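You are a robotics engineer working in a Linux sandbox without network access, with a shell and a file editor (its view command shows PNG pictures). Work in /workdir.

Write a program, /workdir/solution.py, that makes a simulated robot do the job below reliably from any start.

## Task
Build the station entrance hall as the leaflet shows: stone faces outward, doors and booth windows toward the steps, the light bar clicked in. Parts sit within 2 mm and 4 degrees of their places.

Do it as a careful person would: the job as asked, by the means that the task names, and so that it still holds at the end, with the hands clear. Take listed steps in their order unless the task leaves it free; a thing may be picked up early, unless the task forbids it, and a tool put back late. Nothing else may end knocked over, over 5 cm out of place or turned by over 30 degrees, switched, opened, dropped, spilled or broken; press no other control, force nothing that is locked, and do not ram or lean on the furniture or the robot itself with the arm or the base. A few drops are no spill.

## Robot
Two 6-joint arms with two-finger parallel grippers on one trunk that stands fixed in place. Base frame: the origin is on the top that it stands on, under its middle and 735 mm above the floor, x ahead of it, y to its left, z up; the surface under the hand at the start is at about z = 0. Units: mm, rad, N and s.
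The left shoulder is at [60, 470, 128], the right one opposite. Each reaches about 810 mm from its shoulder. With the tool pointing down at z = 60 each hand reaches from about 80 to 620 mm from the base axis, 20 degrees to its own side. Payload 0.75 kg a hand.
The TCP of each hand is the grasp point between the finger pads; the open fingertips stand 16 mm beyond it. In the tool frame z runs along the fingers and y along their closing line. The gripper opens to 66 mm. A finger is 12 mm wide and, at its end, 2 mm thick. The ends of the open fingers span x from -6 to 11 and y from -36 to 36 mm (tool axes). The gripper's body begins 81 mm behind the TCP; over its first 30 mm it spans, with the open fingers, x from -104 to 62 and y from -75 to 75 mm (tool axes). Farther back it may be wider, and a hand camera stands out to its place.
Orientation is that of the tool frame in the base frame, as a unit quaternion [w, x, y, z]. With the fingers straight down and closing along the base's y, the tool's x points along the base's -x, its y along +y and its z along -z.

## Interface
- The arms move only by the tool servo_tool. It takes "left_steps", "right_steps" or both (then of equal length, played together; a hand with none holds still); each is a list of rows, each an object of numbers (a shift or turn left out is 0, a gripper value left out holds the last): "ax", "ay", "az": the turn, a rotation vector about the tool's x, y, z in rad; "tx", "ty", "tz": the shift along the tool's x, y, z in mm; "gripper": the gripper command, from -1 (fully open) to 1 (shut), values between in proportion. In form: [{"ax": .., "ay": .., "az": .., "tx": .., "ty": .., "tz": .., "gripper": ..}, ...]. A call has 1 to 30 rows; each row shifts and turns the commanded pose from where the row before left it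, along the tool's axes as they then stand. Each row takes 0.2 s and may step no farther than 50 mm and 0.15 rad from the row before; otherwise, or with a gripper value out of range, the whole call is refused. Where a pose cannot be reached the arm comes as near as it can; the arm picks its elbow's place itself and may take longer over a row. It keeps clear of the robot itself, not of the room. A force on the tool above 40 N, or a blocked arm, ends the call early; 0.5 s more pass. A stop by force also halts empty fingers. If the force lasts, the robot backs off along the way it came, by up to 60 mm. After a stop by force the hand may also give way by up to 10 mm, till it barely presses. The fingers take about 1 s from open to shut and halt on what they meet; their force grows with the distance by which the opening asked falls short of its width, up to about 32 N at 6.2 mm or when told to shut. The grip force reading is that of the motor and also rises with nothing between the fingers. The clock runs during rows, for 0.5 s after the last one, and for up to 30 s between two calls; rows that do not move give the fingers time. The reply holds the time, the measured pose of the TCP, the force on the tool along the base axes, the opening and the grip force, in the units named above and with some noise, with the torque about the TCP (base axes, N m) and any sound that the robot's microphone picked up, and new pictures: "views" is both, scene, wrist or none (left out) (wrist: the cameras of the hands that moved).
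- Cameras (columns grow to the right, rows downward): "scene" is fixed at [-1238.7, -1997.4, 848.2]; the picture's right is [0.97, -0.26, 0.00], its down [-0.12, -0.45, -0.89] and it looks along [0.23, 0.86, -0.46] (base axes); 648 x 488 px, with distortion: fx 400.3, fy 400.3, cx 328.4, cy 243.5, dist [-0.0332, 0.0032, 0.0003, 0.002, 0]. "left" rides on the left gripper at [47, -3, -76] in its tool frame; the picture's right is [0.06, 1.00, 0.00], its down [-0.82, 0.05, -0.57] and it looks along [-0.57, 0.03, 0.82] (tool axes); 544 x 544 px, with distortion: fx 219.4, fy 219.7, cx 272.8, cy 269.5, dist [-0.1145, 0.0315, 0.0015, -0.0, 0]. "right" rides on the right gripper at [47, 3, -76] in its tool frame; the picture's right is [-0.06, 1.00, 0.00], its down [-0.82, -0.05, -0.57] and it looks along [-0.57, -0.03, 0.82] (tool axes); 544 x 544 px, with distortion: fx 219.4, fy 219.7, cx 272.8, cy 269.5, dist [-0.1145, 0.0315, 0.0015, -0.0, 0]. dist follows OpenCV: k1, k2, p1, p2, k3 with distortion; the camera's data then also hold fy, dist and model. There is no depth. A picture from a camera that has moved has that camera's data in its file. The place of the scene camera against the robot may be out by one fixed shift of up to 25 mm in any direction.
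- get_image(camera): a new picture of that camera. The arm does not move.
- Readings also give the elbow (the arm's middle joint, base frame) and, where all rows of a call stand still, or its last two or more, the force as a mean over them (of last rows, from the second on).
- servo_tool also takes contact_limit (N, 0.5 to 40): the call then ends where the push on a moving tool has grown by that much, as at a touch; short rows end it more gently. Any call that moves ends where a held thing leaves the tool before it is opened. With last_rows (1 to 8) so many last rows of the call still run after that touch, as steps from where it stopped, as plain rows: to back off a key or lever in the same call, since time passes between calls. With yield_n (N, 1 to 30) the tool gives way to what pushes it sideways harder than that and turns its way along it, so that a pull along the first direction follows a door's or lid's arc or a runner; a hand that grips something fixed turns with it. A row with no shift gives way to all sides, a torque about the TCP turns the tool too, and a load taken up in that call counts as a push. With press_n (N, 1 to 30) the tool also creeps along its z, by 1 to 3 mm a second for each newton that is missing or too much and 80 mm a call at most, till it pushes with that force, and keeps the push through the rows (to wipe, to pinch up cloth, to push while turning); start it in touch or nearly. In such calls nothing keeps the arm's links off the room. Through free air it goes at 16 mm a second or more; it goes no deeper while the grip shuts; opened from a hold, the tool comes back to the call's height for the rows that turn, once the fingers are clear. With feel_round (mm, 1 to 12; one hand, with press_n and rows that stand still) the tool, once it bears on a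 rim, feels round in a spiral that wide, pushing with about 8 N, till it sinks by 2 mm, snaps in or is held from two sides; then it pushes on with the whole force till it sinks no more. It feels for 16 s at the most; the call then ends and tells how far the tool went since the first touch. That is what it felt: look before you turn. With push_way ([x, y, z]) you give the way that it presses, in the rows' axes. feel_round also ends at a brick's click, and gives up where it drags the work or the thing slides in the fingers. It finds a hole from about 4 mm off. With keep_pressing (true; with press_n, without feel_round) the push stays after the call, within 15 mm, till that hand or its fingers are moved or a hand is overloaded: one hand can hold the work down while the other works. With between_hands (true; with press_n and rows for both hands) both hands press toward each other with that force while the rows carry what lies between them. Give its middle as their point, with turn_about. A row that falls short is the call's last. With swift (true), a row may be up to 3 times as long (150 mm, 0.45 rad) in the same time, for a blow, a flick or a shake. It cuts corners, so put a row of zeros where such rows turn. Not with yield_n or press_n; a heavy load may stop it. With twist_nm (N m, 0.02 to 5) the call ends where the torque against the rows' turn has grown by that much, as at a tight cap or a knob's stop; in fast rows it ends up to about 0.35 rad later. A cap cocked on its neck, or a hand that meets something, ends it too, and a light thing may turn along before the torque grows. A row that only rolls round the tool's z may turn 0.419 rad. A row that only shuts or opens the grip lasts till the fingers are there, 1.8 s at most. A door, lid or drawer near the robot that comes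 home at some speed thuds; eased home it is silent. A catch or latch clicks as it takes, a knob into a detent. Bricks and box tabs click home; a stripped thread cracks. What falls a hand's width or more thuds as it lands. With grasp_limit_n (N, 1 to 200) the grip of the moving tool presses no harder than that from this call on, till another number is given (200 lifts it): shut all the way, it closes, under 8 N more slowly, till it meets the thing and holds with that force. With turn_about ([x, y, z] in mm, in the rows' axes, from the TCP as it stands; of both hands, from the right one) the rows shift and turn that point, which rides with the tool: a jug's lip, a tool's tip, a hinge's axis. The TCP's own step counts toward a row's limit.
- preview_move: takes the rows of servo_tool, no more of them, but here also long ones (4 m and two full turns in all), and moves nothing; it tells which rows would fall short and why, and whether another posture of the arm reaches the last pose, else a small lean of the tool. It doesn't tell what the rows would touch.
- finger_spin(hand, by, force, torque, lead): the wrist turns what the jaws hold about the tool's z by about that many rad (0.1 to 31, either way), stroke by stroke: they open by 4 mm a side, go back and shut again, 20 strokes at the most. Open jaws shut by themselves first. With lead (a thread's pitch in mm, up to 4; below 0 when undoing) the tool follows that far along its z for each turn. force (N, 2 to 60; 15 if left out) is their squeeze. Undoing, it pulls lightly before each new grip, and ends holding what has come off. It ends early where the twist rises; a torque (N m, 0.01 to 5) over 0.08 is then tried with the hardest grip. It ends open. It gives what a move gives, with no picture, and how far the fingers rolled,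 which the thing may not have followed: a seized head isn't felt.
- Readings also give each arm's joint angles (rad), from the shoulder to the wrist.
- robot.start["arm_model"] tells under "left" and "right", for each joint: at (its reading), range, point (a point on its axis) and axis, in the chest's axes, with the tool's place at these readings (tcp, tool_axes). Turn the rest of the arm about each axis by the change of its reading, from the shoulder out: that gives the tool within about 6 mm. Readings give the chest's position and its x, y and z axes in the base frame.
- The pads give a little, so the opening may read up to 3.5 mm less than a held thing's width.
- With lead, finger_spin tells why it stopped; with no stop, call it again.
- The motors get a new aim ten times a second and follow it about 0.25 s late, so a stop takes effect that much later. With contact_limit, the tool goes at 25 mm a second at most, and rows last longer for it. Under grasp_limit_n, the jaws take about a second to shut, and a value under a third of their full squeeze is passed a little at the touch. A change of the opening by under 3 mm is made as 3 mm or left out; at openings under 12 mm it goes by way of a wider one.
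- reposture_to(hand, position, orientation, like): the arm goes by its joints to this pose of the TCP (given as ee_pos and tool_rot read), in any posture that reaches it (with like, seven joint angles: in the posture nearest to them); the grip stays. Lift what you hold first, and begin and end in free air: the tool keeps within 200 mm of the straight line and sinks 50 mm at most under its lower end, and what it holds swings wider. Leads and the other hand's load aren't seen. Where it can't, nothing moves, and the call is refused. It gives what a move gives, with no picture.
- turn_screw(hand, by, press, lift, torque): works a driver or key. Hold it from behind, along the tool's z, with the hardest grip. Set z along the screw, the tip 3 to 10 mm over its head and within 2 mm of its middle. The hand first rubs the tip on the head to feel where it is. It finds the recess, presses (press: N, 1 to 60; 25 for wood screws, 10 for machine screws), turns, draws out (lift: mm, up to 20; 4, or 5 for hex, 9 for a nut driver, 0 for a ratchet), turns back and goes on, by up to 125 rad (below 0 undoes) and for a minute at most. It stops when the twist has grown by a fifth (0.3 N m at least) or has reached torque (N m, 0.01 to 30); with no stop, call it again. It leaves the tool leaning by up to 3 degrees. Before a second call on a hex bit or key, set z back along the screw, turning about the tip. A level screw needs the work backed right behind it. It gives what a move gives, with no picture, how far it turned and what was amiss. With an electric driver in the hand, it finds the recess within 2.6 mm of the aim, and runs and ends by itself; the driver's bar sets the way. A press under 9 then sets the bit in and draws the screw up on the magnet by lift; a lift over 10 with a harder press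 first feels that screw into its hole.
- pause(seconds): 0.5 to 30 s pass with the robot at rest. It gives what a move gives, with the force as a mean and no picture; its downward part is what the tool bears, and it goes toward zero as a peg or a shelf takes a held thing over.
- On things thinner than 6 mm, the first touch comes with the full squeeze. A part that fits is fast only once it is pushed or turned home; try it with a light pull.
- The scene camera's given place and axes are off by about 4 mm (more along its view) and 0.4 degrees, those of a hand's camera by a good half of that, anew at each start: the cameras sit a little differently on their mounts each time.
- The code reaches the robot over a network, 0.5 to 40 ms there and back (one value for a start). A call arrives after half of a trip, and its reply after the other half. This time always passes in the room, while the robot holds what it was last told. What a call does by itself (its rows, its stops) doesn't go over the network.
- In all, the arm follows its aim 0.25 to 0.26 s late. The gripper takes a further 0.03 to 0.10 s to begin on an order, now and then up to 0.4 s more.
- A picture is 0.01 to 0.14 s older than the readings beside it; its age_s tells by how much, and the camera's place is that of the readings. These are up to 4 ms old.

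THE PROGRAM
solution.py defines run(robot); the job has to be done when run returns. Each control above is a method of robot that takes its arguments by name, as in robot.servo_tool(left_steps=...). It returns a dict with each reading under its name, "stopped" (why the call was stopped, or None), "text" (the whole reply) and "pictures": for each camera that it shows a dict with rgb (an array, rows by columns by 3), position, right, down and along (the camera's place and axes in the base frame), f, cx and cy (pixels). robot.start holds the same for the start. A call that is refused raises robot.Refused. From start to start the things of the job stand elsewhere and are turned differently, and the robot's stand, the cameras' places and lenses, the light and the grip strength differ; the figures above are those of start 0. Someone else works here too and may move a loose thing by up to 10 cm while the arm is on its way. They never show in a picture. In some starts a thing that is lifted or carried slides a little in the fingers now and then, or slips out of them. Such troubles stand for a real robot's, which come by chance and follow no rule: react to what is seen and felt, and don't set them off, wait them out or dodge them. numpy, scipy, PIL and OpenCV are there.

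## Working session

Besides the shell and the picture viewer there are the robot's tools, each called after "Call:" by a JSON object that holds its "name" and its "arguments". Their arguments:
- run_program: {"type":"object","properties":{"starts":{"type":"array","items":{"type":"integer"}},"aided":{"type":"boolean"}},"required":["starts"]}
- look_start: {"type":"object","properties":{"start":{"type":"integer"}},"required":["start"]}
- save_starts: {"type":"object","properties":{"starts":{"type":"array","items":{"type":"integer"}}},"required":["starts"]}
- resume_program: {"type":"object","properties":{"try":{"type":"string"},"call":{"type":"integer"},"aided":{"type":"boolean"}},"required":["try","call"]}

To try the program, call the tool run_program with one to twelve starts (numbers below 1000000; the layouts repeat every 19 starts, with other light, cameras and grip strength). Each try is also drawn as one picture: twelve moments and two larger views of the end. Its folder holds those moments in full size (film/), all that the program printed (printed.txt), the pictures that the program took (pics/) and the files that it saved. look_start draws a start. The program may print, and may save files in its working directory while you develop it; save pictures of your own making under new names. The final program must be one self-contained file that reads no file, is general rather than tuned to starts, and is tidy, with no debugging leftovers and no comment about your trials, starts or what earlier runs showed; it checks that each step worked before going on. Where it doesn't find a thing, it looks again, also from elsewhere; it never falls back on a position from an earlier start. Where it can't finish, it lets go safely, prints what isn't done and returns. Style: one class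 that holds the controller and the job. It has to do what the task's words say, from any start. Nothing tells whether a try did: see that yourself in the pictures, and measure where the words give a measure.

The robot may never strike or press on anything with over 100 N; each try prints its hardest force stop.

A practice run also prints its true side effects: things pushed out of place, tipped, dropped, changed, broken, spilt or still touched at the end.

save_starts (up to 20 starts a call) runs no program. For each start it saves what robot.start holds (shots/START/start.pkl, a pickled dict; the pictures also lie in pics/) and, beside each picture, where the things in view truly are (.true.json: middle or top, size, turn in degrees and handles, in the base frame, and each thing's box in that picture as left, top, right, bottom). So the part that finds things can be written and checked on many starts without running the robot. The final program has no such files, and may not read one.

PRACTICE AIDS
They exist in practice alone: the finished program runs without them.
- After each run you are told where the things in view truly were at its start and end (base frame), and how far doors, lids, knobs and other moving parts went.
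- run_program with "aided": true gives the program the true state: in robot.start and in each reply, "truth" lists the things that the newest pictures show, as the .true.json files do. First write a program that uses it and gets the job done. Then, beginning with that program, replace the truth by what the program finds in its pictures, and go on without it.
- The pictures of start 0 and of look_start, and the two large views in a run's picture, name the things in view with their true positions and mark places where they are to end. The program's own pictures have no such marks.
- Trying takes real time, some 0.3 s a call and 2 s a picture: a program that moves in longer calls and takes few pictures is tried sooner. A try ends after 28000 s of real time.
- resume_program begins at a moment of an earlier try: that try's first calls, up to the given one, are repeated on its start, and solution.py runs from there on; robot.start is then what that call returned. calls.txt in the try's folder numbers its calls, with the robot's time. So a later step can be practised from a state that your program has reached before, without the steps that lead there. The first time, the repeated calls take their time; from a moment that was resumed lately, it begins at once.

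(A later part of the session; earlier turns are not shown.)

```bash
cd /workdir; cat src/e_control* src/i_handle*
```

```text
# ---------------------------------------------------------------- controller

# Spreads of an arm's errors: joint zeros, sag per N m, the shoulder's pose, the camera's mount.
ARM_SPREADS = np.r_[[3 * DEG] * 6, [0.3 * DEG] * 6, 3, 3, 4, [0.4 * DEG] * 3, [2.5] * 3, [0.3 * DEG] * 3]
# The first sight of the plate fixes the world's frame, so both shoulders may be off together.
COMMON_ERROR = np.zeros((3, 48))
COMMON_ERROR[0, [12, 36]] = COMMON_ERROR[1, [13, 37]] = 40
COMMON_ERROR[2, [17, 41, 36]] = np.array([1, 1, -2 * SHOULDER['left'][1]]) * 5 * DEG
ERROR_PRIOR = np.diag(np.tile(ARM_SPREADS, 2) ** 2) + COMMON_ERROR.T @ COMMON_ERROR
JOINT_LEVERS = np.array([450, 450, 350, 200, 250, 100])
MARGINS = (18, 8)
FAIR, SURE = 0.46, 0.72  # the merits from which a find counts, and from which it is beyond doubt
WORK_REACH = 490.0  # parts are taken to lie no farther to the left or right of the plate
EASY = 3.0  # the cost below which a grip counts as easy
MOST_SLIDE = 12.0  # a part that has slid farther in the fingers is set down and taken anew
RESERVE = 6.0  # a way must stay allowed if the hand comes this much nearer to its shoulder
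SAG = 15.0  # the room that is kept under a carried part, in case it slides
BUMP = 10.0  # in N: an empty hand that is pushed up harder than this has met something
SQUEEZES = {'turret': 13}  # in N, for parts with an edge that would dig into the pads
MODEL_NOISE = np.linalg.inv(tightness(0.25, 0.06))
STIFFNESS = np.array([43, 265, 227, 10, 37, 10]) * 1100.0  # of the joints, in N mm per rad
# How tightly a placed part keeps its pose; how a held one does, if it sits firm and if it has slid.
SOCKET_SLACK, STOREY_SLACK = tightness((0.35, 0.35, 0.2), (0.6, 0.6, 0.3)), tightness((1.5, 1.5, 0.4), (0.2, 0.2, 0.4))
FIRM, SLID = tightness((1, 0.35, 1), (0.5, 1.5, 0.35)), tightness((4, 0.5, 4), (0.8, 7, 0.5))
PECKS = [0 * X, 0 * X] + [spin(Z * k * 2.4) @ Y * (1 + 0.08 * k) for k in range(14)]
HOMES = {'right': frame((270, -430, 260), downward(0)),
         'left': frame((250, 400, 260), downward(-40 * DEG, 20 * DEG))}
# Where to look for the plate; bearing, slant and distance of the looks at it; spots and bearings of a survey.
PLATE_LOOKS = ((330, -250), (330, -420), (330, -80), (220, -250))
CALIBRATION_LOOKS = {'right': ((0, 10, 330), (60, 20, 290), (120, 0, 270), (170, -15, 270), (60, -20, 280),
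                               (-30, 20, 280), (-80, 0, 260)),
                     'left': ((-65, 35, 390), (-45, 45, 370), (-85, 50, 360))}
SURVEYS = {'right': ((250, -480, 0), (440, -470, -30), (130, -280, 60), (120, -80, 60), (270, -30, 30), (430, -40, 60)),
           'left': ((130, 110, -60), (280, 130, -90), (440, 130, -30), (380, 40, -90))}


class Trouble(Exception):
    """A step did not work."""


class Builder:
    """Drives the robot and builds the hall."""

    def __init__(self, robot):
        self.robot = robot
        self.random = np.random.default_rng(1)
        self.errors, self.doubt, self.fixes = np.zeros(48), ERROR_PRIOR, []
        self.arms = [Record(name=name, slot=slice(24 * i, 24 * i + 24), aim=None, held=None, hold=None, greens=[])
                     for i, name in enumerate(HANDS)]
        self.right, self.left = self.arms
        self.read(robot.start)
        for arm in self.arms:
            picture = robot.start['pictures'][arm.name]
            u, _, v = np.linalg.svd(np.c_[picture['right'], picture['down'], picture['along']])
            arm.mount = inverse(chain(arm.name, arm.q)[0]) @ frame(picture['position'], u @ v)
            arm.lens = np.r_[picture['f'], picture['fy'], picture['cx'], picture['cy'], picture['dist'][:4]]
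        self.scenery, self.keep_out = [body(form, frame()) for form in ROOM], [body(UNSEEN, frame())]
        self.plate, self.things, self.views, self.mirages = None, [], [], {}
        self.reserve, self.standard, self.deposits = RESERVE, FAIR, []

    # ---- readings and calibration

    def read(self, reply):
        """Takes in a reply; the joint angles are sharpened by the pose that comes with them."""
        self.reply = reply
        for arm in self.arms:
            q = np.delete(reply[arm.name + '_joint angles'], 2) * JOINT_SIGNS[arm.name]
            turn = Rotation.from_quat(np.roll(reply[arm.name + '_tool_rot'], -1)).as_matrix()
            T, points, axes = chain(arm.name, q)
            J = jacobian(points, axes, T[:3, 3])
            weighted = J.T @ tightness(0.08, 0.05)
            miss = offset(frame(reply[arm.name + '_ee_pos'], turn), T)
            arm.q = q + np.linalg.solve(weighted @ J + np.eye(6) / 0.0004 ** 2, weighted @ miss)
            arm.aim = arm.q if arm.aim is None else arm.aim
            arm.opening = reply[arm.name + '_grip_width']
            arm.force = np.array(reply[arm.name + '_contact_force'])
            if arm.held is not None:
                arm.held.T = self.tool(arm) @ arm.hold

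    def shoulder_error(self, arm):
        return nudge(frame(SHOULDER[arm.name]), self.errors[arm.slot][12:18]) @ frame(-SHOULDER[arm.name])

    def joint_error(self, arm, q):
        return self.errors[arm.slot][:6] + self.errors[arm.slot][6:12] * gravity_torques(arm.name, q)

    def tool(self, arm, q=None):
        """Where the tool truly is at these joint readings."""
        q = arm.q if q is None else q
        return self.shoulder_error(arm) @ chain(arm.name, q + self.joint_error(arm, q))[0]

    def eye(self, arm):
        """The camera's pose in the tool's frame."""
        return nudge(arm.mount, self.errors[arm.slot][18:])

    def readings_for(self, arm, T, limits=EASY_RANGE):
        """The joint readings at which the tool is truly at T, or None out of range."""
        q = joints_of(arm.name, inverse(self.shoulder_error(arm)) @ T)
        if q is None:
            return None
        q = q - self.joint_error(arm, q - self.joint_error(arm, q))
        q[5] = (q[5] + np.pi) % (2 * np.pi) - np.pi
        return q if ((q > limits[0]) & (q < limits[1])).all() else None

    def camera(self, arm, q):
        """The camera's pose at these readings and how it depends on the arm's errors."""
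        B = self.shoulder_error(arm)
        T, points, axes = chain(arm.name, q + self.joint_error(arm, q))
        T = B @ T
        C = T @ self.eye(arm)
        J = jacobian(carry(B, points), axes @ B[:3, :3].T, C[:3, 3])
        rates = np.zeros((6, len(self.errors)))
        rates[:, arm.slot] = np.hstack([J, J * gravity_torques(arm.name, q), lever(SHOULDER[arm.name], C),
                                        np.kron(np.eye(2), T[:3, :3])])
        return C, rates

    def learn(self, view):
        """Refits the arms' errors, given one more view whose true pose has been found."""
        seen = np.linalg.inv(view.spread) - view.info
        place = nudge(view.T, np.linalg.solve(seen + 1e-4 * np.eye(6), view.info @ offset(view.T, view.prior)))
        self.fixes.append((view.arm, view.q, place, np.linalg.solve(np.eye(6) + seen @ MODEL_NOISE, seen)))
        early = sum(arm is view.arm for arm, *_ in self.fixes) < 6
        for _ in range(3 if early else 1):
            H = np.linalg.inv(ERROR_PRIOR)
            pull = -H @ self.errors
            for arm, q, T, info in self.fixes:
                C, J = self.camera(arm, q)
                miss = offset(T, C)
                weighted = J.T @ info / (1 if early else 1 + miss @ info @ miss / 60)
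                H, pull = H + weighted @ J, pull + weighted @ miss
            self.doubt = np.linalg.inv(H)
            self.errors = self.errors + self.doubt @ pull
        for fixture in self.scenery[1:len(ROOM)]:
            fixture.T = self.shoulder_error(self.right)

    def blank(self, arm, q):
        """The view that an arm's camera has at these readings, still without a picture."""
        C, J = self.camera(arm, q)
        screens = [b for each in self.arms for b in self.limbs(each, q if each is arm else each.q, each.opening)]
        return Record(arm=arm, q=q, lens=arm.lens, T=C, prior=C, screens=screens,
                      info=np.linalg.inv(J @ self.doubt @ J.T + 4 * MODEL_NOISE))

    def snap(self, arm):
        """A view with its picture. Each camera's gains are set by the mat, which fills much of its first ones."""
        view = self.blank(arm, arm.q)
        rgb = self.robot.get_image(camera=arm.name)['pictures'][arm.name]['rgb']
        arm.greens = (arm.greens + [greenest(rgb)])[:5]
        lack = np.log(1.05 * COLOURS[MAT] / np.maximum(np.median(arm.greens, 0), 1))
        view.image = np.minimum(rgb * np.exp(lack - np.clip(lack, -0.08, 0.08)) + 0.5, 255).astype(np.uint8)
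        return view

    # ---- motion

    def rows(self, arm, poses, stretch=1):
        """The steps of the tool that lead its command through these poses."""
        rows, T = [], chain(arm.name, arm.aim)[0]
        for pose in poses:
            way = offset(pose, T)
            n = int(max(np.linalg.norm(way[:3]) / 48, np.linalg.norm(way[3:]) / 0.145) / stretch) + 1
            for _ in range(n):
                row = np.r_[way[:3] @ T[:3, :3], way[3:] @ T[:3, :3]] / n
                rows.append(dict(zip(('tx', 'ty', 'tz', 'ax', 'ay', 'az'), row.tolist())))
                T = nudge(T, way / n)
        return rows

    def send(self, arm, aims, rest=0, **options):
        """Plays joint aims as rows; returns why the robot stopped early, if it did."""
        rows = self.rows(arm, [chain(arm.name, aim)[0] for aim in aims])
        rows += [{'tz': 0.0}] * rest
        for i in range(0, len(rows), 30):
            self.read(self.robot.servo_tool(**{arm.name + '_steps': rows[i:i + 30]}, **options))
            if 'out of reach' in self.reply['text']:
                arm.aim = arm.q + FRICTION_MIDDLE
                raise Trouble('the arm fell short')
            if self.reply['stopped']:
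                break
        arm.aim = aims[-1] if len(aims) else arm.aim
        return self.reply['stopped']

    def follow(self, arm, path, rest=0, touching=False, **options):
        """Leads the joints along a path of readings, each ahead by the lag that friction causes."""
        aims, at, aim, lead = [], arm.q, arm.aim, arm.aim - arm.q
        for q in path:
            moves = np.abs(q - at) > 0.05 * DEG
            lead = np.where(moves, FRICTION_MIDDLE + np.sign(q - at) * FRICTION_BAND, lead)
            aim, at = np.where(moves, q + lead, aim), np.where(moves, q, at)
            aims.append(aim)
        stopped = self.send(arm, aims, rest, **options)
        if stopped:
            arm.aim = arm.q + FRICTION_MIDDLE
        elif not touching:
            lag = arm.aim - arm.q
            lag = np.where(moves, lag + 0.6 * (lead - lag), lag)
            arm.aim = arm.q + np.clip(lag, FRICTION_MIDDLE - 1.3 * FRICTION_BAND,
                                      FRICTION_MIDDLE + 1.3 * FRICTION_BAND)
        return stopped

    def straight(self, arm, start, goal, step=30):
        """The readings along a straight way of the tool, or None where they leave the range."""
        way = offset(goal, start)
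        n = int(max(np.linalg.norm(way[:3]) / step, np.linalg.norm(way[3:]) / (step * 0.004))) + 1
        path = [self.readings_for(arm, nudge(start, way * (i + 1) / n), FULL_RANGE) for i in range(n)]
        return None if any(q is None for q in path) else path

    def glide(self, arm, goal, step=30, **options):
        """Takes the tool straight to the goal, or just short of it at the arm's full stretch."""
        for short in (0, 3):
            path = self.straight(arm, self.tool(arm), shifted(goal, inward(arm.name, goal) * short), step)
            if path is not None:
                return self.follow(arm, path, **options)
        raise Trouble('a pose is out of reach')

    def grip(self, arm, opening, **options):
        order = float(np.clip(1 - opening / 33, -1, 1))
        self.read(self.robot.servo_tool(**{arm.name + '_steps': [{'gripper': order}]}, **options))



    # ---- choosing a grip

    def way_in(self, arm, T, grip):
        """The readings from above down to a grip on a part at T, or None."""
        G = T @ inverse(grip.hold)
        if not points_down(G):
            return None
        up = Z - G[2, 1] * G[:3, 1]
        path = [self.readings_for(arm, shifted(G, up * height)) for height in (0, 13, 26, HOVER)]
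        return None if any(q is None for q in path) else path[::-1]

    def access(self, arm, thing, T, grip, later=None):
        """What it costs to have the hand at a grip on the thing at T; infinite where it can't be.

        With later, the parts are taken to stand as they do in that list.
        """
        path = self.way_in(arm, T, grip)
        if path is None:
            return np.inf
        limbs = [self.limbs(arm, q, grip.opening) for q in path]
        fingers, rest = (np.array([cloud(bodies[k]) for bodies in limbs]) for k in (slice(1, 3), slice(0, 4, 3)))
        obstacles = self.obstacles(arm, thing, later)
        low = [b for b in obstacles if carry(b.T, b.shape.box)[:, 2].max() < PLATE_TOP + 3 and not hasattr(b, 'done')]
        if clearance(fingers[-1:], low)[0] < 0.8:
            return np.inf
        beside = clearance(fingers, [b for b in obstacles if all(b is not floor for floor in low)]).min()
        above = clearance(rest, obstacles).min() if beside > 2 else 0
        stretch, roll = max(0.7 - path[0][2], 0), abs(T[2, :3] @ grip.hold[1, :3])
        return 6 / beside + 20 / above + 4 * stretch + 3 * roll if above > 5 else np.inf

    def spare_places(self, thing, rest, later=None):
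        """Poses with the rotation rest, turned about z, in which a thing would stand free on the floor."""
        form = thing.shape
        spots = np.mgrid[130:461:22.0, -560:101:22.0, 0:1].reshape(3, -1).T
        spots[:, 2] = self.floor(spots)
        obstacles = [b for b in self.scenery + self.things + (later or [])
                     if b is not thing and b.shape is not ROOM[0] and b.shape is not MAT_BOARD]
        poses = np.array([shifted(frame(spot, R), -R @ form.middle)
                          for R in (spin(Z * yaw) @ rest for yaw in np.arange(0, 360, 30) * DEG) for spot in spots])
        poses = self.grounded(form, poses)
        outlines = form.probes[::len(form.probes) // 60 + 1]
        clouds = outlines @ poses[:, :3, :3].transpose(0, 2, 1) + poses[:, None, :3, 3]
        floors = np.concatenate([self.floor(clouds + 8 * v) for v in (X, -X, Y, -Y)], 1)
        room = clearance(clouds, obstacles, 45.0) * (np.ptp(floors, axis=1) == 0)
        faint = (floors[:, 0] == 0) * ('wall' in form.name or form is COLUMN)  # these hardly show against the table
        order = np.argsort(nearness(poses[:, :3, 3], (220, -230, 0)) / 8 - room + 60 * faint
                           + self.random.uniform(0, 12, len(room)))
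        return poses[order[room[order] > 14]]

    def tipped(self, form, T, grip):
        """An upright pose, tipped a little if that lets the hand stand steeper; a squat part rights itself from it."""
        G = T @ inverse(grip.hold)
< truncated lines 270-313 >
...if g.cost < 4 and points_down(inverse(g.hold))] if rest[2, 2] < 0.5
                     else list(islice(ranked(((end(g)[0], g) for g in fine), 24), 8)))
            places = self.spare_places(thing, rest, later)
            for arm in self.arms:
                self.park(self.other(arm))
                placeless = 0
                for grip in ranked(((start(arm, g), g) for g in facing), 10):
                    pairs = ((T, self.tipped(thing.shape, T, grip)) for T in places)
                    for T, drop in islice((pair for pair in pairs if self.way_in(arm, pair[1], grip)), 120):
                        if self.access(arm, thing, drop, grip) < EASY and (
                                not choosy or any(self.access(self.right, thing, T, g, later) < 2 for g in nexts)):
                            yield arm, grip, drop, False
                            starts[arm.name, id(grip)] = np.inf
                            break
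                    else:
                        placeless += 1
                        if placeless == 10:
                            break

    # ---- handling

    def check_grip(self, arm):
        if arm.opening < 0.55 * arm.width:
            raise Trouble(f'the {arm.held.shape.name} has left the fingers')

    def bring(self, arm, T, step=10, **options):
        """Takes the held part straight to T; returns why the robot stopped early, if it did."""
        stopped = self.glide(arm, T @ inverse(arm.hold), step, **options)
        self.check_grip(arm)
        return stopped

    def settle(self, arm, T, bounds):
        """Leads the empty hand to T till it rests within one of these bounds in turn; False if it never does."""
        for bound in bounds:
            self.glide(arm, T, 10, rest=1)
            if arm.force[2] > BUMP:
                self.back_off(arm)
                raise Trouble('a finger has met something')
            if np.linalg.norm(offset(self.tool(arm), T)[:3]) < bound:
                return True
        return False

    def sight_grip(self, arm, thing, grip, trust):
        """Looks at a thing that is about to be taken; returns the tool's pose for the grip."""
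        view, level, was, share = self.snap(arm), thing.T[2, 2] > 0.9999, thing.T, thing.share
        self.refine([view], thing, trust * tightness((2, 2, 0.7), (0.05, 0.05, 2) if level else 2.5))
        if thing.share < (max(share - 0.1, 0.5) if np.linalg.norm(offset(thing.T, was)[:3]) > 4.5 else 0.22):
            raise Trouble(f'the {thing.shape.name} is no longer where it was')
        return thing.T @ inverse(grip.hold)

    def grasp(self, arm, thing, grip):
        """Shuts the fingers on a thing; False if the hand finds no way to it."""
        path = self.way_in(arm, thing.T, grip)
        self.park(self.other(arm))
        if abs(arm.opening - grip.opening) > 0.5:
            self.grip(arm, grip.opening)
        if not self.travel(arm, path[0], path[1:]):
            return False
        G = self.sight_grip(arm, thing, grip, 1)
        for height, bounds in ((27, (2, 2.5, 3, 3.5)), (13, (3, 4))):
            self.settle(arm, shifted(G, (Z - G[2, 1] * G[:3, 1]) * height), bounds)
        G = self.sight_grip(arm, thing, grip, 4)
        if not self.settle(arm, G, (1.3, 1.3, 1.6, 2, 2.5, 3, 3.5, 4)):
            raise Trouble(f'the hand does not come to rest at the {thing.shape.name}')
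        for sink in (1.5, 2.5, 3.5) * (thing.shape is BAR):  # so flat a part is taken as deep as the floor allows
            if offset(self.tool(arm), G)[2] > -0.4:
                self.glide(arm, shifted(G, -Z * sink), 3, rest=1, touching=True)
        hold = inverse(self.tool(arm)) @ thing.T
        self.grip(arm, 0, grasp_limit_n=SQUEEZES.get(thing.shape.name, 200))
        if not -6 < arm.opening - grip.width < 2.5 or arm.opening < 2:
            raise Trouble(f'the fingers did not get hold of the {thing.shape.name}')
        arm.held, arm.hold, arm.width, arm.grip = thing, squared(hold, grip), arm.opening, grip
        arm.seen, arm.origin = inverse(self.eye(arm)) @ arm.hold, thing.T
        return True

    def slide(self, arm):
        """How far the held part is from where the pads should have it."""
        return np.linalg.norm(carry(arm.hold @ inverse(arm.grip.hold), PAD_MIDDLE) - PAD_MIDDLE)

    def sights(self, views, learn=True):
        """These views, set against the plate and the placed parts, whose poses are measured anew."""
        placed = [thing for thing in self.things if thing.done]
        for thing in placed:
            thing.prior, thing.info = thing.place, SOCKET_SLACK if thing.base is self.plate else STOREY_SLACK
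        fit(views, [self.plate] + placed, self.scenery + self.things)
        for thing in placed:
            thing.info = None
            thing.doubted |= thing.shape.high[2] > 90 and thing.count > 20 and thing.share < 0.38
        for view in views:
            if learn and view.count > 50 and view.share > 0.55:
                self.learn(view)
            view.prior, view.info = view.T, np.linalg.inv(view.spread + 0.2 * MODEL_NOISE)
        return views

    def gauge(self, thing, views, close, wide):
        """Measures a thing: close to where it should be, or else within the wide spread; returns the views."""
        form, others = thing.shape, self.scenery + [other for other in self.things if other is not thing]

        def attempt(T, info):
            trial = body(form, T, info, views=[Record(**vars(view)) for view in views])
            trial.lines = fit(trial.views, [trial], others)
            return trial

        def vary(parents, scale):
            return jittered(parents, np.linalg.inv(wide) * (0.4 * scale) ** 2, self.random)

        for view in views:
            digest(view, others)
        tries, T = [attempt(thing.T, close), attempt(thing.T, wide)], thing.T
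        for _ in range(4 if len(views) > 1 else 0):
            last, T = T, evolve(vary(np.tile(T, (800, 1, 1)), 3.5),
                                lambda poses, thin: evidence(views, form, poses, thin)[0], vary, 8)
            tries.append(attempt(T, close))
            if np.linalg.norm(offset(T, last)[:3]) < 8 or tries[0].share > 0.7:
                break
        gains, areas = evidence(views, form, np.array([trial.T for trial in tries]))
        self.trials = tries, gains / (areas.mean() + 1)
        merits = [trial.share for trial in tries] + 0.12 * gains / (areas.mean() + 1)
        merits[0] += 0.06 if len(views) > 1 else 0.2
        best = tries[merits.argmax()]
        thing.T, thing.share = best.T, best.share
        return best.views

    def play(self, arm, info):
        """The covariance of the held part's pose, from the tightness of its pinch in the tool's axes."""
        T = self.tool(arm)
        pads = lever(carry(T, PAD_MIDDLE), arm.held.T) @ np.kron(np.eye(2), T[:3, :3])
        return pads @ np.linalg.inv(info) @ pads.T

    def gauge_held(self, arm, arms, touching=False):
        """Measures how a part lies between the pads, where it can slide and pivot; False if it doesn't show."""
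        thing, views = arm.held, self.sights([self.snap(each) for each in arms], not touching)
        thing.T = views[0].T @ inverse(self.eye(arm)) @ squared(self.eye(arm) @ arm.seen, arm.grip)
        camera = lever(views[0].T[:3, 3], thing.T)
        camera = camera @ np.linalg.inv(views[0].info) @ camera.T
        views = self.gauge(thing, views, *(np.linalg.inv(self.play(arm, info) + camera) for info in (FIRM, SLID)))
        if thing.share > 0.3:
            arm.hold, arm.seen = inverse(self.tool(arm)) @ thing.T, inverse(views[0].T) @ thing.T
        thing.T = self.tool(arm) @ arm.hold
        return thing.share > 0.3

    def watch(self, T):
        """Brings the left camera to where it tells most about the part in the right hand, once that is at T."""
        thing, spots = self.right.held, []
        others = self.scenery + [other for other in self.things if other is not thing]

        def insight(arm, q):
            line = outline(self.blank(arm, q), body(thing.shape, T), others)
            J = leverage(line, line.thing)
            return J.T * line.span @ J

        known = np.linalg.inv(self.play(self.right, SLID)) + insight(self.right, self.right.q)
        weights = np.r_[1, 1, 0.3, 0, 0, thing.shape.high[0] ** 2]
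        for q, _ in self.viewpoints(self.left, carry(T, thing.shape.middle * (1, 1, 0.5)),
                                    (230, 280, 340, 420), None, (35, 50, 65)):
            if self.room(self.left, [q])[0] > 28:
                spots.append((np.diag(np.linalg.inv(known + insight(self.left, q))) @ weights, q))
        for _, q in sorted(spots, key=lambda spot: spot[0])[:6]:
            if self.travel(self.left, q):
                return self.arms
        return [self.right]

    def carry_to(self, arm, T):
        q = self.readings_for(arm, T @ inverse(arm.hold))
        if q is None or not (self.travel(arm, q) or self.go_home(arm) and self.travel(arm, q)):
            raise Trouble(f'there is no clear way for the {arm.held.shape.name}')
        self.check_grip(arm)

    def release(self, arm):
        """Eases the arm, opens the fingers and draws them off upward."""
        self.send(arm, [arm.q + FRICTION_MIDDLE])
        self.grip(arm, arm.grip.opening)
        arm.held = None
        self.glide(arm, shifted(self.tool(arm), Z * 30), 8)

    def set_down(self, arm, T):
        self.carry_to(arm, shifted(T, Z * 28))
        self.gauge_held(arm, [arm])
        self.bring(arm, shifted(T, Z * 5), rest=1)
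        self.bring(arm, shifted(T, -Z * 2), 3, rest=1, touching=True)
        arm.held.T = self.grounded(arm.held.shape, arm.held.T[None])[0]
        self.deposits.append(arm.held.T[:3, 3])
        self.release(arm)

    def peck(self, arm, goal, depth, lead, shy):
        """Feels lightly for the seat with the held part; True once its foot is well past the rim.

        The aim leads the goal sideways by lead, which is adjusted to the miss. Coming up, the part draws back by shy.
        """
        for push in (1.5, 3.2, 4.6):
            self.bring(arm, shifted(goal, Z * (depth - push) + lead), rest=1, touching=True)
            miss = offset(arm.held.T, goal)[:3]
            if miss[2] < depth - 2.3:
                return True
            if arm.force[2] > 5.5 or (np.abs(miss[:2]).max() > 1.3 and miss[2] > depth - 0.7):
                break
        lead[:2] = np.clip(lead - 0.25 * miss, -1.5, 1.5)[:2]
        self.bring(arm, shifted(goal, Z * (depth + 3) + lead + shy))
        return False

    def press(self, arm, forces):
        """Bears straight down with these forces in turn, till a snap is heard, and eases off; True after a snap."""
        start, (T, points, axes) = self.tool(arm), chain(arm.name, arm.q)
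        J = jacobian(points, axes, T[:3, 3])
        give = -J[2] / STIFFNESS
        aim, heard = arm.q + FRICTION_MIDDLE + FRICTION_BAND * np.clip(give / 0.0003, -1, 1), []
        for force in forces:
            stopped = self.send(arm, [aim + give * force], rest=2)
            heard.append('snap' in self.reply['text'] or 'click' in self.reply['text'])
            if stopped or any(heard[:-1]):
                break
            aim = aim - 0.6 * np.linalg.solve(J, offset(self.tool(arm), start) * (1, 1, 0, 1, 1, 1))
        self.send(arm, [arm.q + FRICTION_MIDDLE + 0.5 * give], rest=1)
        return any(heard)

    def seat(self, step, base, place):
        """Sets the part in the right hand into its place on the base, shy of a close neighbour, and lets it go."""
        arm, thing = self.right, self.right.held
        thing.base, thing.place, clicked = base, place, step.form is not BAR

        def goal(height=0):
            return shifted(base.T @ inverse(base.place) @ place, Z * height)

        def home(aside, above):
            miss = misfit(step.form, thing.T, goal())
            return clicked and thing.share > 0.3 and miss[0] < aside and miss[1] < above and miss[2] < 4

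        def check():
            if not self.gauge_held(arm, arms) or self.slide(arm) > MOST_SLIDE:
                raise Trouble(f'the {step.form.name} does not sit well in the fingers')

        entries = [shifted(goal(step.depth + 22), base.T[:3, 1] * aside) for aside in (0, -9, 9)]
        shafts = [np.vstack([carry(T, thing.shape.probes) + Z * up for up in (-16, 30, 75)]) for T in entries]
        entry = entries[clearance(np.array(shafts), self.obstacles(arm), 5.0).argmax()]
        self.carry_to(arm, entry)
        arms = self.watch(goal(step.depth + 4))
        check()
        self.bring(arm, shifted(entry, -Z * 16))
        lead, shy = 0.6 * inward(arm.name, goal()), offset(entry, entries[0])[:3] / 8
        for aside in PECKS:
            self.bring(arm, shifted(goal(step.depth + 4), shy), rest=1)
            check()
            aside = aside + shy * max(-aside @ shy, 0) / 2.5
            if any(self.peck(arm, shifted(goal(), aside), step.depth, lead, shy) for _ in range(2)):
                self.bring(arm, goal(), 3, touching=True)
                clicked |= self.press(arm, [4] if clicked else range(4, 34, 4))
                self.gauge_held(arm, arms, True)
                if home(3, 3):
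                    break
                self.bring(arm, shifted(thing.T, Z * max(step.depth + 3 - offset(thing.T, goal())[2], 3)))
        else:
            raise Trouble(f'the {step.form.name} does not go into its place')
        if base is not self.plate and step.form is not DOME or step.form is FRAME:
            self.centre(arm, arms)
        self.release(arm)
        thing.T = goal()
        views = self.gauge(thing, self.sights([self.snap(each) for each in arms]), tightness(0.7, 0.7), tightness(3, 4))
        if step.form is BOOTH and marks(views, thing)[0] < -0.5:
            thing.T, thing.front = thing.T @ HALF_TURN, 3
        if not home(2.5, 2.2):
            raise Trouble(f'the {step.form.name} has not stayed in its place')
        thing.done, thing.doubted = step, False

    def verify(self, thing):
        """Looks again at a wall or column that no longer shows in its place; a knocked one counts as loose."""
        step, thing.done, thing.doubted, thing.T = thing.done, False, False, thing.place
        self.gauge(thing, self.sights(self.close_views(thing)), SOCKET_SLACK, tightness(2, (12, 12, 2)))
        aside, above, tilt = misfit(thing.shape, thing.T, thing.place)
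        if thing.share < 0.35 or aside > 3 or above > 3 or tilt > 4:
            raise Trouble(f'the {step.form.name} has been knocked')
        thing.done = step

    def centre(self, arm, arms):
        """The upper storeys sway on the walls and columns: leads them back over the plate by the held part."""
        thing = arm.held
        for _ in range(4):
            if misfit(thing.shape, thing.T, thing.place)[0] < 0.8:
                break
            self.bring(arm, shifted(thing.place, Z * offset(thing.T, thing.place)[2]), rest=1)
            self.gauge_held(arm, arms, True)
```

```bash
cd /workdir; sed -n 55,105p src/i_handle*; cat src/j_job*
```

```text
        if abs(pitch) < 30 * DEG or T[2, 2] < 0.9 or form.high[2] > 45:
            return T
        return self.grounded(form, spun(T[None], np.sign(pitch) * 12 * DEG * G[None, :3, 1], form))[0]

    def handy(self, thing, T, later=None):
        """Whether one of the hands has an easy grip on the thing at T."""
        return any(grip.cost + self.access(arm, thing, T, grip, later) < EASY
                   for arm in self.arms for grip in grips_of(thing.shape) if grip.cost < EASY - 1)

    def plans(self, thing, goals, later=None):
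        """Ways to bring a thing to one of the goals, or else nearer: arm, grip, pose, and whether it is a goal.

        With later, its turn is still to come, and it is only brought to where it can be had among these parts.
        """
        grips, ends, starts = grips_of(thing.shape), {}, {}

        def end(grip):
            if id(grip) not in ends:
                costs = [(self.access(self.right, thing, T, grip, later), T) for T in goals]
                ends[id(grip)] = min(costs, key=lambda pair: pair[0])
            return ends[id(grip)]

        def start(arm, grip):
            if (arm.name, id(grip)) not in starts:
                starts[arm.name, id(grip)] = self.access(arm, thing, thing.T, grip)
            return starts[arm.name, id(grip)]

        def ranked(costed, lot):
            found = ((cost + grip.cost, grip) for cost, grip in costed if cost < np.inf)
            while batch := sorted(islice(found, lot), key=lambda pair: pair[0]):
                yield from (grip for _, grip in batch)

        fine = [grip for grip in grips if grip.cost < 4]
        for grip in ranked(((start(self.right, g) + end(g)[0], g) for g in fine
                            if not later and start(self.right, g) < np.inf), 16):
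            yield self.right, grip, end(grip)[1], True
            starts['right', id(grip)] = np.inf
        sides = [thing.T[:3, :3]] + rests_of(thing.shape) if thing.T[2, 2] < 0.9 else []
        if nearness(thing.T[:3, 3], self.deposits) < 15:
            sides = sides[::-1]
        for choosy, rest in product((True, False), [UPRIGHT] + sides):
            facing = [grip for grip in grips if points_down(frame(R=rest) @ inverse(grip.hold))]
            nexts = ([g for g in facing if g.cost < 4 and points_down(inverse(g.hold))] if rest[2, 2] < 0.5
                     else list(islice(ranked(((end(g)[0], g) for g in fine), 24), 8)))
            places = self.spare_places(thing, rest, later)
            for arm in self.arms:
                self.park(self.other(arm))
                placeless = 0
                for grip in ranked(((start(arm, g), g) for g in facing), 10):
                    pairs = ((T, self.tipped(thing.shape, T, grip)) for T in places)
                    for T, drop in islice((pair for pair in pairs if self.way_in(arm, pair[1], grip)), 120):

    # ---- the job

    def pending(self):
        return [step for step in STEPS if all(thing.done is not step for thing in self.things)]

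    def step_for(self, form):
        return next(step for step in self.pending() if step.form is form)

    def scene_at(self, form):
        """The other parts as they will stand when the turn of this shape has come."""
        index = [step is self.step_for(form) for step in STEPS].index(True)
        return ([body(step.form, self.plate.T @ site_of(step), done=step) for step in STEPS[:index]]
                + [thing for thing in self.things if any(thing.shape is step.form for step in STEPS[index + 1:])])

    def back_off(self, arm):
        """Draws the hand up out of a tight spot, as straight as the arm can."""
        T = self.tool(arm)
        cramped = nearness(T[:3, 3], SHOULDER[arm.name]) < 230
        for up, back in ((25, -8 * cramped), (25, 12), (25, -15), (12, 25)):
            goal = shifted(T, Z * up + inward(arm.name, T) * back)
            if self.straight(arm, T, goal, 8) is not None:
                self.glide(arm, goal, 8)
                break

    def recover(self):
        """After a trouble: puts down what is still held, and takes both hands out of the way."""
        for arm in self.arms:
            if arm.held is not None and arm.held.done:
                self.release(arm)
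            if arm.held is not None and arm.opening < 0.55 * arm.width:
                arm.held.T, arm.held = self.landed(arm.held.shape, arm.held.T), None
            if arm.held is None and arm.opening < 40:
                self.grip(arm, arm.opening + 2 * FINGER_GAP + 3)
            if self.room(arm, [arm.q])[0] < 10:
                self.back_off(arm)
        for arm in self.arms:
            if arm.held is not None:
                self.park(self.other(arm))
                places = (T for rest in [UPRIGHT] + rests_of(arm.held.shape) for T in self.spare_places(arm.held, rest)
                          if self.access(arm, arm.held, T, arm.grip) < EASY
                          and self.readings_for(arm, shifted(T, Z * 28) @ inverse(arm.hold)) is not None)
                self.set_down(arm, next(places, arm.origin) if self.go_home(arm) else arm.origin)
        self.park(self.left)

    def fetch(self, thing, early=False):
        """Takes up a part and returns its place; or sets it on a spare one, as always if early, and returns None."""
        form = thing.shape
        self.park(self.left)
        goals = turns_of(form, self.plate.T @ site_of(self.step_for(form)))
        for arm, grip, T, final in islice(self.plans(thing, goals, self.scene_at(form) if early else None), 200):
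            if self.grasp(arm, thing, grip):
                if self.bring(arm, shifted(self.tool(arm) @ arm.hold, Z * HOVER)):
                    self.release(arm)
                    raise Trouble(f'the {form.name} does not come up')
                if not final:
                    self.set_down(arm, T)
                return T if final else None
        if not early:
            self.reserve /= 2
            self.unblock(thing)
        raise Trouble(f'no grip was found for the {form.name}')

    def unblock(self, thing):
        """Sets aside the loose part that is most in the way of a grip on the thing."""
        near = []
        for other in self.things:
            distance = nearness(carry(thing.T, thing.shape.middle), cloud([other]))
            if other is not thing and not other.done and distance < 110:
                frees = self.handy(thing, thing.T, [third for third in self.things if third is not other])
                near.append((distance - 110 * frees, other))
        for _, other in sorted(near, key=lambda pair: pair[0])[:1]:
            found = other if other.racked else self.inspect(other)
            if found is not None:
                found.racked = False
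                self.fetch(found, early=True)

    def make_way(self, form):
        """Brings out a part of the upper storeys if the walls would shut it in."""
        if any(not self.handy(thing, thing.T, self.scene_at(form)) and self.handy(thing, thing.T)
               for thing in self.things if thing.shape is form):
            self.fetch(self.loose(form), early=True)

    def install(self):
        """Sets in the part for the first open step; False if it has only been brought nearer."""
        for thing in self.things:
            if thing.done and thing.doubted and any(step.form is FRAME for step in self.pending()):
                self.verify(thing)
        step = self.pending()[0]
        base = next(thing for thing in [self.plate] + self.things if thing.shape is step.base)
        place = self.fetch(self.loose(step.form))
        if place is not None:
            self.seat(step, base, place)
        self.reserve, self.standard, self.mirages = RESERVE, FAIR, {}
        return place is not None

    def straighten(self, bound):
        """Checks that the upper storeys stand over the plate; if not, leads them back by the roof and returns False."""
        views = [self.look(arm, self.plate.T[:3, 3] + Z * 80, (300, 340, 390), bearing * DEG, (40, 55))
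                 for arm, bearings in ((self.left, (-90, -45)), (self.right, (-10, 40, 90))) for bearing in bearings]
        self.sights([view for view in views if view is not None], False)
        storeys = [next(thing for thing in self.things if thing.shape is form) for form in (FRAME, ROOF, TURRET, DOME)]
        if max(np.linalg.norm(offset(thing.T, thing.place)[:2]) for thing in storeys) < bound:
            return True
        arm, roof = self.right, storeys[1]
        grips = [(grip.cost + self.access(arm, roof, roof.T, grip), grip) for grip in grips_of(ROOF) if grip.cost < 1]
        for cost, grip in sorted(grips, key=lambda pair: pair[0]):
            if cost < np.inf and self.grasp(arm, roof, grip):
                arms = self.watch(roof.T)
                self.gauge_held(arm, arms, True)
                self.centre(arm, arms)
                self.release(arm)
                break
        return False

    def persist(self, tries, task, *args):
        """Repeats a task while it runs into trouble or returns False, clearing up before each try."""
        for _ in range(tries):
            try:
                self.recover()
                if task(*args) is not False:
                    return True
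            except (Trouble, ValueError, self.robot.Refused) as trouble:
                print(f'Setback: {trouble}.')
        return False

    def build(self):
        if self.persist(3, self.set_up):
            for step in STEPS * 2:
                if site_of(step)[2, 3] > 0:
                    self.persist(1, self.make_way, step.form)
            for _ in STEPS * 2:
                if not self.pending() or not self.persist(12, self.install):
                    break
            if not self.pending() and not any(self.persist(2, self.straighten, bound) for bound in (1.1, 1.4, 1.8)):
                print('Not done: the upper storeys stand off the middle of the plate.')
        self.persist(3, self.park, self.right)
        for step in self.pending():
            print(f'Not done: the {step.form.name} is not in its place.')


def run(robot):
    Builder(robot).build()
```

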